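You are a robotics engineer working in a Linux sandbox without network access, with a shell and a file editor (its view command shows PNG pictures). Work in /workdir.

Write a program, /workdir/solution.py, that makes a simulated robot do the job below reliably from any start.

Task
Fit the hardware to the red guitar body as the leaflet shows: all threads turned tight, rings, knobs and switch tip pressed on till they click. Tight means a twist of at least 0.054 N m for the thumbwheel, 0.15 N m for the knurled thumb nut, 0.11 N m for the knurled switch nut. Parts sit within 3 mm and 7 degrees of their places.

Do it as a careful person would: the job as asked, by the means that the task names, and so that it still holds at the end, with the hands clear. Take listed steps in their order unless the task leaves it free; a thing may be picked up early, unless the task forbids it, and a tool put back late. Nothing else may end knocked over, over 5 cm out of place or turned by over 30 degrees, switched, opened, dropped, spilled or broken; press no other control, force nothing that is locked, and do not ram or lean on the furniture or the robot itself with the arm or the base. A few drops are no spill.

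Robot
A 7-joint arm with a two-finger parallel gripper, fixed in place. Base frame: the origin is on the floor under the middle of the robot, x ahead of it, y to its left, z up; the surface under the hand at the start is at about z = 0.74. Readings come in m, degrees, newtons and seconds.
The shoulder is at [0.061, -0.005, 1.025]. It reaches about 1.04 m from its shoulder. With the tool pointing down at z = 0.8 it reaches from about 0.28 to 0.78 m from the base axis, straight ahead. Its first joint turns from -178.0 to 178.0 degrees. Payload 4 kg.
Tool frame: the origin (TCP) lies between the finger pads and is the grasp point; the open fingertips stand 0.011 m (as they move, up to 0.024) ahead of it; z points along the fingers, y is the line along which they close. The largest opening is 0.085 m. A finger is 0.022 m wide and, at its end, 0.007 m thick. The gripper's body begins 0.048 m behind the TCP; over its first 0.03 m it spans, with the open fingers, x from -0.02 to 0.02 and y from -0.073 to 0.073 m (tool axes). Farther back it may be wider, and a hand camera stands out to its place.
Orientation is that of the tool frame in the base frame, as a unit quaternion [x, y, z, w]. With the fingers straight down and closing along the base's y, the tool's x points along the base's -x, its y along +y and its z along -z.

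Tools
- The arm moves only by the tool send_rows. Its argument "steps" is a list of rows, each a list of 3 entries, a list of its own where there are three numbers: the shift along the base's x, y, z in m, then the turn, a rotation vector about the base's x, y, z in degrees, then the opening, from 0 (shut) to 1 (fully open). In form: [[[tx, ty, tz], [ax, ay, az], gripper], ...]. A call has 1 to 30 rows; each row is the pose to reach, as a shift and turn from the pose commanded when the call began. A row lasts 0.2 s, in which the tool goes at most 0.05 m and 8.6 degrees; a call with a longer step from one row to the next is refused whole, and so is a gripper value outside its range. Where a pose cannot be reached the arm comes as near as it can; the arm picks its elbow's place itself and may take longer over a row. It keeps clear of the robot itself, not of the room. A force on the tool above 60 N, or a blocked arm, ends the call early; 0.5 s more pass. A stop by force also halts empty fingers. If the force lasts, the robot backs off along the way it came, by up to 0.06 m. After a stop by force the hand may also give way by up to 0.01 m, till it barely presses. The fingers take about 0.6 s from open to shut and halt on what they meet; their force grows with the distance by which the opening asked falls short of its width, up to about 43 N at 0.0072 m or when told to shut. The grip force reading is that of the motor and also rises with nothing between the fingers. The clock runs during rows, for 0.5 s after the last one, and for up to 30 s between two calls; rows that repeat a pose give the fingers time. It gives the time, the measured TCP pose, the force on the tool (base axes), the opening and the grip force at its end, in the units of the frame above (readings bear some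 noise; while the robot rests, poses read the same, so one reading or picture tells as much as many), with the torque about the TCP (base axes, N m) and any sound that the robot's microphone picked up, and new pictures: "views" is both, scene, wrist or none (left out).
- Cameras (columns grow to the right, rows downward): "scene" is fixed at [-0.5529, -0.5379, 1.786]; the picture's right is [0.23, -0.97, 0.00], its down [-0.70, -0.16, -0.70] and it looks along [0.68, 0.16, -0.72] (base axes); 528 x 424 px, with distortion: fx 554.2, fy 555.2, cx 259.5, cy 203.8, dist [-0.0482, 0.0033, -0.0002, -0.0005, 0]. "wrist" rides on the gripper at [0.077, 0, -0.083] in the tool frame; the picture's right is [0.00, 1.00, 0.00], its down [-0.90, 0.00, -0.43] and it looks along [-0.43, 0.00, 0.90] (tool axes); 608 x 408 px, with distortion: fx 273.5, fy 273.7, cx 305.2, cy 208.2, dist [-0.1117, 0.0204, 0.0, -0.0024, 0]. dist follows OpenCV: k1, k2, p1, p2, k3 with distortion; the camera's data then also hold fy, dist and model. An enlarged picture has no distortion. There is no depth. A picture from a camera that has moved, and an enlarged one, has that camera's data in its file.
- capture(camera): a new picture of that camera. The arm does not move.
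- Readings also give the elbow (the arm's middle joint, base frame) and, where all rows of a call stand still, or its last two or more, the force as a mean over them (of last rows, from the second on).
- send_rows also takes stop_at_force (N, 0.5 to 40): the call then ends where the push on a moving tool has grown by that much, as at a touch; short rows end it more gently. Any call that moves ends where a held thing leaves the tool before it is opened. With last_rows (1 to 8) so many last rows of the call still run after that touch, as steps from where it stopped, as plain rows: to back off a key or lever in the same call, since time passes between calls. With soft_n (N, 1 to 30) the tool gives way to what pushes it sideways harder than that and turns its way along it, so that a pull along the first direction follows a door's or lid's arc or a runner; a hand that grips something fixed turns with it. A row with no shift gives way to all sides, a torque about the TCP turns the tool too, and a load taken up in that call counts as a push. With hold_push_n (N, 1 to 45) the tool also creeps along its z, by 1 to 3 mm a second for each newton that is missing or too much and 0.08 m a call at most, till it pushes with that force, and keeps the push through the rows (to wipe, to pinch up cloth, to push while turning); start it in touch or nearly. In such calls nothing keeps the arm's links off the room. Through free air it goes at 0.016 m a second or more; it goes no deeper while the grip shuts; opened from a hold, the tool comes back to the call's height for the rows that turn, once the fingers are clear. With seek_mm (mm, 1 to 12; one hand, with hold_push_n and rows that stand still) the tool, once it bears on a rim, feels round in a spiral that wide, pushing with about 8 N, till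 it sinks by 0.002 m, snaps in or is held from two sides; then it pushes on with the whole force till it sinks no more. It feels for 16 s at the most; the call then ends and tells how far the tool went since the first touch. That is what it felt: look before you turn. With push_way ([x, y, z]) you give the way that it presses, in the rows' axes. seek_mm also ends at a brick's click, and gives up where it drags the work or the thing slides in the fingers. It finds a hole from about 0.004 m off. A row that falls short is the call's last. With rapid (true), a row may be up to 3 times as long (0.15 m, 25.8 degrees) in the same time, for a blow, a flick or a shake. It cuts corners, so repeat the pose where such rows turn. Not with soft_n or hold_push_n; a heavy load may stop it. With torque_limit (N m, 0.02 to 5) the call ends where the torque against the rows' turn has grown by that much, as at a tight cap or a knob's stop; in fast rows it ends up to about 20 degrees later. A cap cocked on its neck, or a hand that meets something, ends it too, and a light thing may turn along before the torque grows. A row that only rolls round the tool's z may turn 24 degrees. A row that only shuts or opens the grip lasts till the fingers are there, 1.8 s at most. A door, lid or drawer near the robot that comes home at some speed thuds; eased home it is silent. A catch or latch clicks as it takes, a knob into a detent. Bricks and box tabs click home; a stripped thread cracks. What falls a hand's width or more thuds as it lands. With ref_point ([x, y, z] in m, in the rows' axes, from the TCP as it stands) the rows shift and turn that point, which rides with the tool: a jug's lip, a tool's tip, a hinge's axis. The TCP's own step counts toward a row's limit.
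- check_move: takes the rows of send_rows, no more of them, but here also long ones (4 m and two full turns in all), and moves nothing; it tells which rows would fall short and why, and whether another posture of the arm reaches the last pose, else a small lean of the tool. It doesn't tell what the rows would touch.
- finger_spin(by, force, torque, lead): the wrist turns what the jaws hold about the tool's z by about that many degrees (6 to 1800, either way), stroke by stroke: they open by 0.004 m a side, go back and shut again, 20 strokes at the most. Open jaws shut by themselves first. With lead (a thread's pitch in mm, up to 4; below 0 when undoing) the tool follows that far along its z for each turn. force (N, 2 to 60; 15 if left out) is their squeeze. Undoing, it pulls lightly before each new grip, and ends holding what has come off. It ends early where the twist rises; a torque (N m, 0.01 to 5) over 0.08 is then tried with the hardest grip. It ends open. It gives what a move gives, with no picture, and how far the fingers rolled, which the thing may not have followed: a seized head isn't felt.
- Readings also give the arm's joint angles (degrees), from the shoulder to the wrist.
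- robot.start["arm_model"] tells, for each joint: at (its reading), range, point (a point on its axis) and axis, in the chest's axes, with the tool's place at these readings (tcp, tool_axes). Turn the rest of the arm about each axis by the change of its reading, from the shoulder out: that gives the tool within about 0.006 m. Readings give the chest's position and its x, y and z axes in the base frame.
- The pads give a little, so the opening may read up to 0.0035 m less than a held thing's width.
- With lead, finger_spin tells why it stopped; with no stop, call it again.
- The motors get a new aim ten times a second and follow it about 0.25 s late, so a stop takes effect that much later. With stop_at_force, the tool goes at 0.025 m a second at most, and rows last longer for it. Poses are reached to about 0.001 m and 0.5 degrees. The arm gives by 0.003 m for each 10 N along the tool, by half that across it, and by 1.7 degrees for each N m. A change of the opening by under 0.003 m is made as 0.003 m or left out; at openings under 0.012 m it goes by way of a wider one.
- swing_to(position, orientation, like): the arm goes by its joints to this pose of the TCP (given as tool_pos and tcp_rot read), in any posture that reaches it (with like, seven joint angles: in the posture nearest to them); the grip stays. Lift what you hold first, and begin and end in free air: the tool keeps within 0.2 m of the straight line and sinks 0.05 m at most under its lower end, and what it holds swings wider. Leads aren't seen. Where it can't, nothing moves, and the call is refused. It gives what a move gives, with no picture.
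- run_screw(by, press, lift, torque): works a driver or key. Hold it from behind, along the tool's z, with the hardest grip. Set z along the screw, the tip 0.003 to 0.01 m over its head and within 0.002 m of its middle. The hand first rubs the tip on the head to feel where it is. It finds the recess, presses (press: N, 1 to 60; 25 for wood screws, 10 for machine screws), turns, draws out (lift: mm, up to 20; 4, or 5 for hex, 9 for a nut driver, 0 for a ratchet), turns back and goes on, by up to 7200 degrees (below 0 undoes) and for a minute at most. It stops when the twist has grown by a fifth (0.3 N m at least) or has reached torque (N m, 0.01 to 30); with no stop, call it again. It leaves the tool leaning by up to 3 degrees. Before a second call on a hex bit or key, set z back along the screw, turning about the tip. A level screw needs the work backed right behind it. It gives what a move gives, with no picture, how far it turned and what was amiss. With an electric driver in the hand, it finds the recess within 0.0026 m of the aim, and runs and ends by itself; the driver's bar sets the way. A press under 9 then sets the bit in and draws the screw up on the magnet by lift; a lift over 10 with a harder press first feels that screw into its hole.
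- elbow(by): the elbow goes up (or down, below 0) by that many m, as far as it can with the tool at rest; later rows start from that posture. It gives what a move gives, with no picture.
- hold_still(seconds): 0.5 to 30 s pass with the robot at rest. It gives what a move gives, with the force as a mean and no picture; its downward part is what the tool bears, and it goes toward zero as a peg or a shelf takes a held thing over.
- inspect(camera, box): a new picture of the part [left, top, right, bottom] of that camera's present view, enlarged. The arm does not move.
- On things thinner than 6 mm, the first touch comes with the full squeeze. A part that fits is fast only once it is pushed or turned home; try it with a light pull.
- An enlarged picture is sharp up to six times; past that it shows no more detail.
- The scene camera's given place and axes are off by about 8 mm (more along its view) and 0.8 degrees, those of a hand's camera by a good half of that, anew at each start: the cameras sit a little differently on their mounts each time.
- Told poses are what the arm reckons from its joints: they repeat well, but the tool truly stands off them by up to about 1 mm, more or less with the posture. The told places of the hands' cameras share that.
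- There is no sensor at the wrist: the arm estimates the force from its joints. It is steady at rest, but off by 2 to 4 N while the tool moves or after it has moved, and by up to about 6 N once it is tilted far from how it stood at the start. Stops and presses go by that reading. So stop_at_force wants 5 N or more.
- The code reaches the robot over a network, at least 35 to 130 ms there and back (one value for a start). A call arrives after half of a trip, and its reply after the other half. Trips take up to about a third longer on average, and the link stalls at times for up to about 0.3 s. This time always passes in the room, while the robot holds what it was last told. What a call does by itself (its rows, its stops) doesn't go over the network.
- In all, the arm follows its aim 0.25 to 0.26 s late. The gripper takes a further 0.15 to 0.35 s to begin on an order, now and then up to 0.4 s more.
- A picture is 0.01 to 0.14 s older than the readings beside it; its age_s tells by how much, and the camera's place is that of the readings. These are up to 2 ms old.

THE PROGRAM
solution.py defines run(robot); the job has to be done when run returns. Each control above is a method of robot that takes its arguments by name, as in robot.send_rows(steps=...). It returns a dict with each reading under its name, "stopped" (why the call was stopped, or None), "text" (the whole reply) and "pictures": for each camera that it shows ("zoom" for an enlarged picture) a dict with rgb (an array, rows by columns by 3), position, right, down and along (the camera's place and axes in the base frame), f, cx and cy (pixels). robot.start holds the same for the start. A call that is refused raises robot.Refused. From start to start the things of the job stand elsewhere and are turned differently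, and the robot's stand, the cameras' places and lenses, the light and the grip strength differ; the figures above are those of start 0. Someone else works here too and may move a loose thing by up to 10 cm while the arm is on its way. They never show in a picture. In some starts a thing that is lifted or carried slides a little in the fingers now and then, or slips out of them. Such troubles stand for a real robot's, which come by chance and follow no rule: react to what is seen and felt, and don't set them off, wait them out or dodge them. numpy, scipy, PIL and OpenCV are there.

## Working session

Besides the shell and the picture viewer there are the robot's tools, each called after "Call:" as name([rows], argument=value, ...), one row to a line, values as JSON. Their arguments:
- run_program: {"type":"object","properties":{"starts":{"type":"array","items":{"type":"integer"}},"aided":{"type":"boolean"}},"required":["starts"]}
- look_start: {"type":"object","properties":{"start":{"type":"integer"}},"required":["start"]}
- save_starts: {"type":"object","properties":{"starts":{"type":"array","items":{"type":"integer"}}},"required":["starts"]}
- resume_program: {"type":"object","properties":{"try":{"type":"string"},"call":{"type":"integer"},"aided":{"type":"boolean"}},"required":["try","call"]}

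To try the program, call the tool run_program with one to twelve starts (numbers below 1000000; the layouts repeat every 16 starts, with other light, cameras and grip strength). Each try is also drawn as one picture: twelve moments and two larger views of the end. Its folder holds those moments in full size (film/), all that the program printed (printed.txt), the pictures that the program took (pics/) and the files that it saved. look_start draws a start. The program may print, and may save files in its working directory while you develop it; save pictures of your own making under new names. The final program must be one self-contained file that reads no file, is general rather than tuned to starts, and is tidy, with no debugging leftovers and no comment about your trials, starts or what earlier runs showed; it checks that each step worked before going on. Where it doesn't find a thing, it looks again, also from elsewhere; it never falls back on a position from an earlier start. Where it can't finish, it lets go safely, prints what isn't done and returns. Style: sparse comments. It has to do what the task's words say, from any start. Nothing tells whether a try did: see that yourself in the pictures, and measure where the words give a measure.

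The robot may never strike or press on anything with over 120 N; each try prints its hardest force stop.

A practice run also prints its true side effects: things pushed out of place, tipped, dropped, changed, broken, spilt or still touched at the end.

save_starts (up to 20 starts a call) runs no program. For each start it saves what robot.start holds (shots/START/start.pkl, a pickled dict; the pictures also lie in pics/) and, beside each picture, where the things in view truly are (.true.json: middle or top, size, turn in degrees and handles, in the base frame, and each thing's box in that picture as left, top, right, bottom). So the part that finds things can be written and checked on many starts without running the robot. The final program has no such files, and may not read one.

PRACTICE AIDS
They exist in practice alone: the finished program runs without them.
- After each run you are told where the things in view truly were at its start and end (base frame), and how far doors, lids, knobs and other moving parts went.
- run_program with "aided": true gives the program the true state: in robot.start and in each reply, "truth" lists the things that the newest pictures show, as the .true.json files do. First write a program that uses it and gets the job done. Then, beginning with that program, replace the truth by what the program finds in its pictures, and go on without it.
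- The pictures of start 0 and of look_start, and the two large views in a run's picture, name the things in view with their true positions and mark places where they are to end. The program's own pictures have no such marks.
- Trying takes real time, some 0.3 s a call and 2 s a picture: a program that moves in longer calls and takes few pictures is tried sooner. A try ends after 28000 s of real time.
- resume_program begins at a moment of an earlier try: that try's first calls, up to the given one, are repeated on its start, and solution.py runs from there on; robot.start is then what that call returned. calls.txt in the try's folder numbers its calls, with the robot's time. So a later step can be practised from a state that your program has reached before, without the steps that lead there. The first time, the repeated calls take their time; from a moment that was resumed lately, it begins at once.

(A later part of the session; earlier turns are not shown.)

Call:
run_program(starts=[9], aided=true)

```text
start 9: the program ran to its end; ended at 266 s after 52 calls; force stops 0; side effects: none; picture: runs/014_start9/film.png
truly, at the start (base frame, m): pickup pad middle [0.08, -0.46, 0.744], turned -138.0 degrees; silver pickup middle [0.005, -0.504, 0.751], turned 101.0 degrees; pickup pad middle [0.448, -0.064, 0.744], turned -134.0 degrees; black pickup middle [0.529, -0.042, 0.751], turned -55.0 degrees; guitar bridge middle [0.723, -0.249, 0.747], turned -46.0 degrees; tailpiece middle [0.759, -0.349, 0.747], turned -122.0 degrees; switch washer middle [0.139, -0.623, 0.749], turned -135.0 degrees; pickguard middle [0.259, -0.675, 0.749], turned -141.0 degrees; pickup ring middle [0.169, -0.567, 0.743], turned 41.0 degrees; pickup ring middle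 [0.558, -0.17, 0.743], turned 72.0 degrees; thumbwheel middle [0.586, -0.117, 0.744], turned -127.0 degrees; knurled thumb nut middle [0.58, 0.015, 0.745], turned -99.0 degrees; thumbwheel middle [0.607, -0.07, 0.751], turned -135.0 degrees; knurled thumb nut middle [0.438, -0.116, 0.745], turned -48.0 degrees; gold knob middle [0.025, -0.591, 0.747], turned 152.0 degrees; gold knob middle [0.629, -0.241, 0.747], turned 114.0 degrees
truly, at the end (base frame, m): pickup pad middle [0.08, -0.46, 0.744], turned -138.0 degrees; silver pickup middle [0.005, -0.504, 0.751], turned 101.0 degrees; pickup pad middle [0.448, -0.064, 0.744], turned -134.0 degrees; black pickup middle [0.529, -0.042, 0.751], turned -55.0 degrees; guitar bridge middle [0.723, -0.249, 0.747], turned -46.0 degrees; tailpiece middle [0.759, -0.349, 0.747], turned -122.0 degrees; switch washer middle [0.139, -0.623, 0.749], turned -135.0 degrees; pickguard middle [0.259, -0.675, 0.749], turned -141.0 degrees; pickup ring middle [0.169, -0.567, 0.743], turned 41.0 degrees; pickup ring middle [0.558, -0.17, 0.743], turned 72.0 degrees; thumbwheel middle [0.586, -0.117, 0.744], turned -127.0 degrees; knurled thumb nut middle [0.58, 0.015, 0.745], turned -99.0 degrees; thumbwheel middle [0.445, -0.349, 0.793], turned 137.0 degrees; knurled thumb nut middle [0.438, -0.116, 0.745], turned -48.0 degrees; gold knob middle [0.025, -0.591, 0.747], turned 152.0 degrees; gold knob middle [0.629, -0.241, 0.747], turned 114.0 degrees
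s z of: [220.0, -220.0] | chest position: [0.0, 0.0001, 1.0247] | chest axes: [[1.0, 0.0, 0.0], [0.0, 1.0, 0.0], [0.0, 0.0, 1.0]]
wheel [-88.87  37.43  11.26] rot[ -0.26   0.13 -57.47]
== touch at call 46 t=88
  #47 finger_spin {'by': 1800, 'force': 15, 'torque': 0.08, 'lead': 0.7} p[-87.7   38.95  34.51] F[-0.1 -0.9 -1. ] Tz-0.110 w3.5 g51 stop=the grip shut on nothing {'mean force': [0.5, -1.45, -0.15], 'fingers rolled': 380.0, 'strokes': 3}
      clock: 128.8 | tool_pos: [0.4449, -0.3508, 0.8205] | tcp_rot: [0.843, -0.537, 0.003, 0.005] | wrist_force: [-0.1, -0.9, -1.0] | mean force: [0.5, -1.45, -0.15] | torque: [-0.03, 0.05, -0.11] | grip_width: 0.0035 | grip_force: 51.4 | joint angles: [-28.7, 43.3, 22.5, 89.7, -19.3, 50.4, -7.1] | elbow: [0.312, -0.1441, 1.3299] | chest position: [0.0, 0.0001, 1.0247] | chest axes: [[1.0, 0.0, 0.0], [0.0, 1.0, 0.0], [0.0, 0.0, 1.0]] | fingers rolled: 380.0 | strokes: 3 | stopped: the grip shut on nothing
wheel [-87.36  39.01  11.56] rot[  0.74   0.15 -77.54]
  #49 finger_spin {'by': 1800, 'force': 15, 'torque': 0.08, 'lead': 0.7} p[-87.91  37.32  35.51] F[-1.3 -0.9  0. ] Tz0.010 w12.8 g0 stop=None {'mean force': [-1.06, -1.01, 0.2], 'fingers rolled': 900.0, 'strokes': 7}
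      clock: 199.1 | tool_pos: [0.4439, -0.3495, 0.8215] | tcp_rot: [0.54, 0.842, -0.004, 0.001] | wrist_force: [-1.3, -0.9, 0.0] | mean force: [-1.06, -1.01, 0.2] | torque: [0.23, -0.19, 0.01] | grip_width: 0.0128 | grip_force: 0.1 | joint angles: [-10.5, 53.3, 57.8, 90.7, -48.6, 63.7, -165.1] | elbow: [0.393, -0.07, 1.2721] | chest position: [0.0, 0.0001, 1.0247] | chest axes: [[1.0, 0.0, 0.0], [0.0, 1.0, 0.0], [0.0, 0.0, 1.0]] | fingers rolled: 900.0 | strokes: 7
wheel [-87.88  37.53  12.56] rot[ -0.49  -0.47 102.1 ]
  #51 finger_spin {'by': 1800, 'force': 15, 'torque': 0.08, 'lead': 0.7} p[-88.26  37.96  35.41] F[-0.1 -0.5  0.8] Tz-0.150 w12.8 g0 stop=None {'mean force': [-0.43, -0.72, 0.44], 'fingers rolled': 720.0, 'strokes': 5}
      clock: 266.0 | tool_pos: [0.4446, -0.3497, 0.8214] | tcp_rot: [0.539, 0.842, -0.006, 0.0] | wrist_force: [-0.1, -0.5, 0.8] | mean force: [-0.43, -0.72, 0.44] | torque: [0.1, 0.1, -0.15] | grip_width: 0.0128 | grip_force: 0.1 | joint angles: [-10.9, 52.9, 56.5, 90.3, -47.3, 63.2, -166.1] | elbow: [0.391, -0.072, 1.275] | chest position: [0.0, 0.0001, 1.0247] | chest axes: [[1.0, 0.0, 0.0], [0.0, 1.0, 0.0], [0.0, 0.0, 1.0]] | fingers rolled: 720.0 | strokes: 5
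wheel [-88.13  38.14  12.46] rot[ -0.76  -0.59 102.2 ]
```

```bash
cd /workdir && ls && wc -l src/*.py dev/*.py && cat mk.sh
```

```text
dev
mk.sh
pics
runs
shots
solution.py
src
start0
v
   123 src/10_geometry.py
    97 src/20_view.py
    91 src/30_shapes.py
    84 src/35_kinds.py
   173 src/40_fit.py
   116 src/45_find.py
    91 src/50_room.py
   141 src/60_hand.py
    84 src/70_grips.py
   117 src/80_bench.py
    84 src/85_handling.py
    39 dev/devtools.py
    14 dev/e1.py
    17 dev/e2.py
    24 dev/e3.py
    28 dev/e4.py
    16 dev/e5.py
    38 dev/e6.py
    21 dev/e7.py
    58 dev/fit0.py
    10 dev/geo.py
    45 dev/lib0.py
    19 dev/m1.py
    10 dev/m2.py
     6 dev/m3.py
    25 dev/m4.py
    29 dev/m5.py
    20 dev/m6.py
    20 dev/m7.py
    21 dev/off.py
     8 dev/sub.py
    28 dev/t_body.py
    57 dev/t_dims.py
    23 dev/t_find.py
    16 dev/t_grips.py
    14 dev/t_leaf.py
    10 dev/t_reach.py
    13 dev/t_rest.py
    14 dev/t_room.py
    10 dev/t_shapes.py
     4 dev/t_v.py
    12 dev/tile.py
    12 dev/v1.py
    10 dev/v2.py
  1892 total
#!/bin/bash
cd /workdir; cat src/*.py "$@" > solution.py; python3 -c "import ast;ast.parse(open('solution.py').read())"
```

```bash
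cd /workdir && cat src/10_geometry.py src/20_view.py src/30_shapes.py src/35_kinds.py
```

```text
"""Fits the hardware to the red guitar body in the leaflet's order."""
from collections import namedtuple
from functools import lru_cache
from itertools import product

import cv2
import numpy as np
from scipy import fft, ndimage
from scipy.spatial import ConvexHull
from scipy.spatial.transform import Rotation

MM = 1e-3
TABLE_Z = 0.74
BODY_HEIGHT = 0.046
UP = np.array([0.0, 0.0, 1.0])


class Setback(Exception):
    """A step did not work out; it may be tried again."""


# ---------------------------------------------------------------- geometry

def frame(p=(0, 0, 0), rot=None):
    T = np.eye(4)
    T[:3, 3] = p
    if rot is not None:
        T[:3, :3] = rot
    return T


def rotation(vector):
    return cv2.Rodrigues(np.asarray(vector, float))[0]


def rotvec(R):
    return Rotation.from_matrix(R[:3, :3]).as_rotvec()


def about(axis, degrees):
    return frame(rot=rotation(np.eye(3)[axis] * np.radians(degrees)))


def level(p, yaw=0.0):
    return frame(p) @ about(2, yaw)


def nudge(v):
    return frame(v[:3], rotation(v[3:6]))


def inverse(T):
    return frame(-T[:3, :3].T @ T[:3, 3], T[:3, :3].T)


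def carried(T, points):
    return np.asarray(points) @ T[:3, :3].T + T[:3, 3]


def lifted(T, height):
    return frame(UP * height) @ T


def unit(v):
    return v / (np.linalg.norm(v, axis=-1, keepdims=True) + 1e-12)


def wrapped(degrees, period=360.0):
    return (degrees + period / 2) % period - period / 2


def heading(v):
    return np.degrees(np.arctan2(v[1], v[0]))


def tilt_of(T):
    return np.degrees(np.arccos(np.clip(abs(T[2, 2]), 0, 1)))


def apart(A, B):
    return np.linalg.norm(A[:3, 3] - B[:3, 3])


def arc(a, b):
    """Rotation vector that takes direction a to b the short way."""
    axis = np.cross(a, b)
    return unit(axis) * np.arctan2(np.linalg.norm(axis), np.dot(a, b))


def pointing(p, yaw, lean=0.0):
    """Tool pose, fingers down, camera side toward yaw; lean tips the fingers toward that side."""
    return level(p, yaw) @ about(0, 180) @ about(1, lean)


def circle(diameter, x=0.0, y=0.0, n=36):
    t = np.arange(n) * 2 * np.pi / n
    return np.c_[x + diameter / 2 * np.cos(t), y + diameter / 2 * np.sin(t)]


def rounded(a, b, r, x=0.0, y=0.0):
    corners = []
    for k, (sx, sy) in enumerate([(1, 1), (-1, 1), (-1, -1), (1, -1)]):
        t = np.linspace(0, np.pi / 2, 7) + k * np.pi / 2
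        corners.append(np.c_[x + sx * (a / 2 - r) + r * np.cos(t), y + sy * (b / 2 - r) + r * np.sin(t)])
    return np.vstack(corners)


def along(outline, z, step):
    """Evenly spaced points and tangents (m) on a closed outline given in mm."""
    ring = np.vstack([outline, outline[:1]]).astype(float)
    s = np.r_[0, np.cumsum(np.linalg.norm(np.diff(ring, axis=0), axis=1))]
    n = max(12, int(s[-1] / step))
    at = (np.arange(n) + 0.5) * s[-1] / n

    def point(t):
        return np.c_[np.interp(t % s[-1], s, ring[:, 0]), np.interp(t % s[-1], s, ring[:, 1]), np.full(n, z)]
    return point(at) * MM, unit(point(at + 0.3) - point(at - 0.3))


def grid(xs, ys, z=0.0):
    x, y = np.meshgrid(xs, ys)
    return np.stack([x, y, np.full_like(x, z, dtype=float)], axis=-1)


# ---------------------------------------------------------------- pictures

NOMINAL_MOUNT = frame([0.077, 0, -0.0824]) @ about(1, -25.47) @ about(2, 90)


def told_pose(picture):
    axes = np.array([picture[k] for k in ("right", "down", "along")]).T
    return frame(picture["position"], Rotation.from_matrix(axes).as_matrix())


class View:
    """A picture and the pose of its camera."""

    def __init__(self, picture, camera, tool=None, opening=None):
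        self.rgb = picture["rgb"]
        self.smooth = cv2.GaussianBlur(self.rgb.astype(np.float32), (0, 0), 0.9)
        self.size = np.array(self.rgb.shape[1::-1])
        self.f = picture["f"]
        self.centre = np.array([picture["cx"], picture["cy"]])
        self.k = picture.get("dist", (0, 0))[:2]
        self.camera, self.tool, self.opening = camera, tool, opening
        self.screens = []
        self.clear = np.ones(self.rgb.shape[:2], np.uint8)
        if tool is not None:
            for box in finger_boxes(opening, 0.001):
                self.blank(carried(tool, box))

    def blank(self, corners):
        hull = cv2.convexHull(np.clip(self.project(corners), -9000, 9000).astype(np.int32))
        cv2.fillConvexPoly(self.clear, hull, 0)

    def project(self, points, camera=None):
        q = carried(inverse(self.camera if camera is None else camera), points)
        n = q[..., :2] / np.maximum(q[..., 2:], 0.005)
        if self.k[0]:
            r2 = np.minimum((n * n).sum(-1, keepdims=True), 2.0)
            n = n * (1 + self.k[0] * r2 + self.k[1] * r2 * r2)
        return n * self.f + self.centre

    def shows(self, uv, margin=3):
        inside = ((uv >= margin) & (uv < self.size - 1 - margin)).all(-1)
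        i = np.clip(uv, 0, self.size - 1).astype(int)
        return inside & (self.clear[i[..., 1], i[..., 0]] > 0)

    def screened(self, points):
        """Which points lie behind the posed shapes listed in screens."""
        hidden = np.zeros(len(points), bool)
        for shape, pose in self.screens:
            back = inverse(pose)
            for solid in shape.solids:
                hidden |= solid.hides(carried(back, points), carried(back, self.camera[:3, 3]))
        return hidden

    def sample(self, uv):
        flat = uv.astype(np.float32).reshape(len(uv), -1, 2)
        colours = cv2.remap(self.smooth, flat, None, cv2.INTER_LINEAR, borderMode=cv2.BORDER_REPLICATE)
        return colours.reshape(uv.shape[:-1] + (3,))

    def rectified(self, points):
        uv = self.project(points)
        return self.sample(uv), self.shows(uv)


def fingertip(opening):
    """How far the fingertips stand ahead of the TCP."""
    return 0.011 + np.sqrt(0.0575 ** 2 - (opening / 2 - 0.0055) ** 2) - 0.044


def box(x, y, z):
    return np.array([(a, b, c) for a in x for b in y for c in z], float)


def finger_boxes(opening, grow=0.0):
    """Corners of convex pieces that enclose the two fingers, in the tool frame, from the tips back."""
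    tip, y = fingertip(opening), opening / 2

    def section(x, inner, outer, z):
        return box([-x - grow, x + grow], [inner - grow / 2, outer + grow], [z + grow])
    heel, knee = section(0.0135, y, y + 0.021, tip - 0.034), section(0.02, y, y + 0.033, tip - 0.046)
    pieces = [(section(0.011, y, y + 0.0075, tip), section(0.011, y, y + 0.0075, tip - 0.038)),
              (section(0.008, y + 0.006, y + 0.014, tip - 0.009), heel), (heel, knee),
              (knee, section(0.02, 0, y / 3 + 0.063, -0.075)),
              (section(0.02, 0, y / 3 + 0.063, -0.075), section(0.02, 0, y / 3 + 0.055, -0.097))]
    return [np.vstack(piece) * (1, side, 1) for piece in pieces for side in (1, -1)]


def correlate(field, templates):
    """Slides each centred template over the field."""
    h, w = field.shape
    size = [fft.next_fast_len(n + len(templates[0])) for n in (h, w)]
    spectrum = fft.fft2(field.astype(np.complex64), size)
    for template in templates:
        c = len(template) // 2
        kernel = fft.fft2(np.conj(template[::-1, ::-1]).astype(np.complex64), size)
        yield fft.ifft2(spectrum * kernel).real[c:c + h, c:c + w]


# ---------------------------------------------------------------- shapes (mm, z up from the foot)

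class Solid:
    """A convex prism, or a cone where the upper outline is scaled; foot and top tell which rims show."""

    def __init__(self, outline, z0, z1, taper=1.0, step=1.5, foot=True, top=True):
        self.outline, self.z0, self.z1, self.foot, self.top = np.asarray(outline, float), z0, z1, foot, top
        self.lower, self.tangent = along(self.outline, z0, step)
        middle = self.outline.mean(0) * MM
        self.upper = np.c_[middle + (self.lower[:, :2] - middle) * taper, np.full(len(self.lower), z1 * MM)]
        self.normal = unit(np.cross(self.tangent, self.upper - self.lower))
        self.round = np.ptp(np.linalg.norm(self.outline - self.outline.mean(0), axis=1)) < 0.1
        self.rungs = np.linspace(0, 1, int((z1 - z0) / step) + 2)[1:-1, None]
        thin = max(1, len(self.lower) // 40)
        self.corners = np.vstack([self.lower[::thin], self.upper[::thin]])
        self.planes = np.unique(ConvexHull(self.corners).equations.round(6), axis=0)

    def edges(self, eye):
        facing = ((eye - self.lower) * self.normal).sum(1)
        front = facing > 0
        top = (front | (eye[2] > self.z1 * MM)) & self.top
        foot = (front | (eye[2] < self.z0 * MM)) & self.foot
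        yield self.upper[top], self.tangent[top]
        yield self.lower[foot], self.tangent[foot]
        if self.round:
            for i in np.flatnonzero(front != np.roll(front, 1)):
                w = facing[i] / (facing[i] - facing[i - 1])
                a, b = ((1 - w) * ring[i] + w * ring[i - 1] for ring in (self.lower, self.upper))
                yield a + self.rungs * (b - a), np.tile(unit(b - a), (len(self.rungs), 1))

    def hides(self, points, eye):
        depth = points @ self.planes[:, :3].T + self.planes[:, 3] + 0.3 * MM
        rate = (eye - points) @ self.planes[:, :3].T
        t = -depth / np.where(np.abs(rate) < 1e-12, 1e-12, rate)
        return np.where(rate < 0, t, 0).max(1).clip(0) < np.where(rate >= 0, t, 1).min(1)


class Shape:
    """Solids, and lines drawn on their tops (holes, studs)."""

    def __init__(self, solids, marks=(), step=1.2):
        self.solids = solids
        self.marks = [along(outline, z, step) for outline, z in marks]

    def edges(self, eye):
        groups = [(None, p, t) for p, t in self.marks if eye[2] > p[0, 2]]
        groups += [(solid, p, t) for solid in self.solids for p, t in solid.edges(eye)]
        points, tangents = [], []
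        for owner, p, t in groups:
            for solid in self.solids:
                if solid is not owner and len(p):
                    free = ~solid.hides(p, eye)
                    p, t = p[free], t[free]
            points.append(p)
            tangents.append(t)
        return np.vstack(points), np.vstack(tangents)


BODY_OUTLINE = np.array([
    (-224, 0), (-219, -58), (-203, -102), (-178, -134), (-150, -152), (-120, -156), (-88, -153), (-55, -141),
    (-20, -118), (15, -103), (45, -104), (80, -113), (115, -118), (141, -112), (150, -96), (138, -80),
    (110, -66), (101, -52), (110, -37), (152, -33), (152, 30), (140, 55), (172, 78), (182, 102), (165, 123),
    (135, 130), (100, 125), (65, 113), (30, 107), (-5, 115), (-45, 138), (-80, 152), (-115, 157), (-148, 152),
    (-178, 136), (-203, 104), (-219, 60)], float)
STUDS = [(-133, 41), (-133, -41)]
POSTS = [(-89, 37), (-89, -37)]
SWITCH = (129, 92)
POTS = [(-177, -84), (-134, -113), (-83, -113), (-35, -92)]
PEGS = [(5, -61), (53, -84), (93, -69)]
CAVITIES = [(-45, 0), (45, 0)]
CAVITY_DEPTH = 20
FREE_PATCHES = [((-183, 5), 0), ((15, 76), 90), ((-105, 103), 90)]
RIMS = {at: (rounded(39.3, 71.3, 3, *at), 0) for at in CAVITIES}
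CAVITY_RIMS = Shape([], RIMS.values(), step=2.5)


def collar(at, diameter, z0, z1):
    return [Solid(circle(diameter, *at), z0, z1, step=0.8, foot=False)]


def pin(at, diameter, z0, z1, chamfer, top):
    return collar(at, diameter, z0, z1 - chamfer) + [
        Solid(circle(diameter, *at), z1 - chamfer, z1, top / diameter, 0.6, foot=False)]


FITTINGS = {at: collar(at, 13.4, 0, 2.1) + pin(at, 7.9, 2.1, 21.1, 1.6, 6) for at in STUDS}
FITTINGS.update({at: collar(at, 9.4, 0, 3.1) + pin(at, 4, 3.1, 19.1, 1.3, 2) for at in POSTS})
FITTINGS.update({at: collar(at, 10.5, 0, 7.2) + pin(at, 4.4, 7.2, 13.2, 1.3, 2.6) for at in PEGS})
FITTINGS.update({at: pin(at, 6, 2.3, 12.2, 1.3, 4.2) for at in POTS})
FITTINGS[SWITCH] = pin(SWITCH, 11.7, 0, 9, 1.3, 10) + collar(SWITCH, 5.9, 9, 12.1) + pin(SWITCH, 3.6, 12.1, 21, 1.1, 2.2)


def disc(diameter, height, hole):
    return Shape([Solid(circle(diameter), 0, height, step=0.8)], [(circle(hole), height)], step=0.8)


def holes(diameter, places, z):
    return [(circle(diameter, *at), z) for at in places]


GUARD_OUTLINE = np.array([
    (-59, 10), (-56.4, 2.9), (-50.7, -4.7), (-43.6, -10), (-34.3, -13.6), (-22.1, -16.4), (0, -20.4), (20.7, -23.6),
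    (37.9, -25.3), (49.3, -25.3), (55.7, -22.9), (59.6, -17.9), (59.4, -10.7), (56.4, -1.4), (50.7, 7.9),
    (43.9, 16.1), (33.6, 20.1), (17.9, 23.1), (0, 24.4), (-22, 24.4), (-42.1, 23.1), (-53.6, 20.7), (-59.6, 16.7)])
GUARD_HOLES = [(-43.8, 12.4), (4.2, -10.6), (44.2, 4.4)]
POLES = [(x, y) for x in (-9, 9) for y in (-25, -15, -5, 5, 15, 25)]
SADDLES = [rounded(5.1, 8.3, 0.5, 0, y) for y in np.arange(-2.5, 3) * 10.5]


def rest(a, b, pegs):
    """A dark plate with stepped pegs."""
    solids = [Solid(rounded(a, b, 0.1), 0, 1.3, foot=False)]
    for x, y, shoulder, pin in pegs:
        solids += [Solid(circle(shoulder, x, y), 1.3, 8, foot=False), Solid(circle(pin, x, y), 8, 13, foot=False)]
    return Shape(solids)


def blue(rgb):
    return rgb[2] > 1.45 * rgb[0]


def orange(rgb):
    return rgb[0] > 1.2 * rgb[1] and rgb[0] > 1.9 * rgb[2]


def golden(rgb):
    return rgb[0] > 1.5 * rgb[2]


def neutral(rgb):
    return not blue(rgb) and not golden(rgb)


def dark(rgb):
    return neutral(rgb) and rgb.mean() < 135


def pale(rgb):
    return neutral(rgb) and rgb.mean() > 120


class Kind:
    """A sort of thing. Period is the turn after which it looks the same, 0 where it is round."""

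    def __init__(self, name, count, shape, period, tint=None, perch=0, lying=np.eye(4)):
        self.name, self.count, self.shape, self.period, self.tint = name, count, shape, period, tint
        self.perch, self.lying = perch * MM, lying
        self.corners = np.vstack([solid.corners for solid in shape.solids])
        self.height = self.corners[:, 2].max()
        self.width = np.ptp(self.corners[:, :2], axis=0).min()
        self.radius = np.linalg.norm(carried(lying, self.corners)[:, :2], axis=1).max()


WHEEL = Kind("thumbwheel", 2, disc(17.8, 5, 4.6), 0, perch=4)
THUMB_NUT = Kind("thumb nut", 2, disc(20.8, 10, 8.6), 0)
SWITCH_NUT = Kind("switch nut", 1, disc(18.8, 6.5, 12.6), 0)
WASHER = Kind("switch washer", 1, disc(36, 2, 12.8), 0, pale, perch=6)
KNOB = Kind("knob", 4, Shape([Solid(circle(24.85), 0, 12.9, 0.99, 0.8)]), 0)
TIP = Kind("switch tip", 1, Shape([Solid(circle(9.3), 0, 13.6, step=0.6), Solid(circle(9.3), 13.6, 17, 0.55, 0.6, False)]),
           360, orange, lying=frame([-0.0085, 0, 0.0045]) @ about(1, 90))
PAD = Kind("pad", 2, Shape([Solid(rounded(37.2, 69.1, 3.5), 0.8, 7.8)]), 180, blue)
PICKUP = Kind("pickup", 2, Shape([Solid(rounded(37.7, 69.6, 4), 0.7, 21.5)], holes(4.9, POLES, 22.2), step=2.0), 180, neutral)
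RING = Kind("ring", 2, Shape([Solid(rounded(47.6, 87.7, 3.2), 0.3, 7)], [(rounded(39.2, 71.2, 3), 7)], step=1.5), 180, pale)
TAILPIECE = Kind("tailpiece", 1, Shape(
    [Solid(rounded(18.4, 103, 9.1), 0, 7.6), Solid(rounded(18, 58.2, 2), 7.6, 14.5, foot=False, top=False)],
    holes(9.1, [(0, -41), (0, 41)], 7.6), step=0.7), 180)
BRIDGE = Kind("bridge", 1, Shape(
    [Solid(rounded(11.9, 87.2, 5.9), 0, 10)] + [Solid(saddle, 10, 12.8, foot=False) for saddle in SADDLES],
    holes(5, [(0, -37), (0, 37)], 10), step=0.6), 180)
GUARD = Kind("pickguard", 1, Shape([Solid(GUARD_OUTLINE, 0.6, 2.5)], holes(5, GUARD_HOLES, 2.5), step=0.5), 360, pale, 8)
KINDS = [GUARD, RING, PICKUP, PAD, TAILPIECE, BRIDGE, WASHER, THUMB_NUT, SWITCH_NUT, WHEEL, KNOB, TIP]
RESTS = [Kind("strip", 2, rest(23.8, 73.5, [(0, 24.7, 14, 7), (0, -25.3, 10.6, 3)]), 360, dark),
         Kind("plate", 1, rest(78.5, 73.5, [(-27.3, -15, 19, 11), (27, -24.8, 16, 11), (20.4, 24.7, 8.6, 3)]),
              360, dark)]
```

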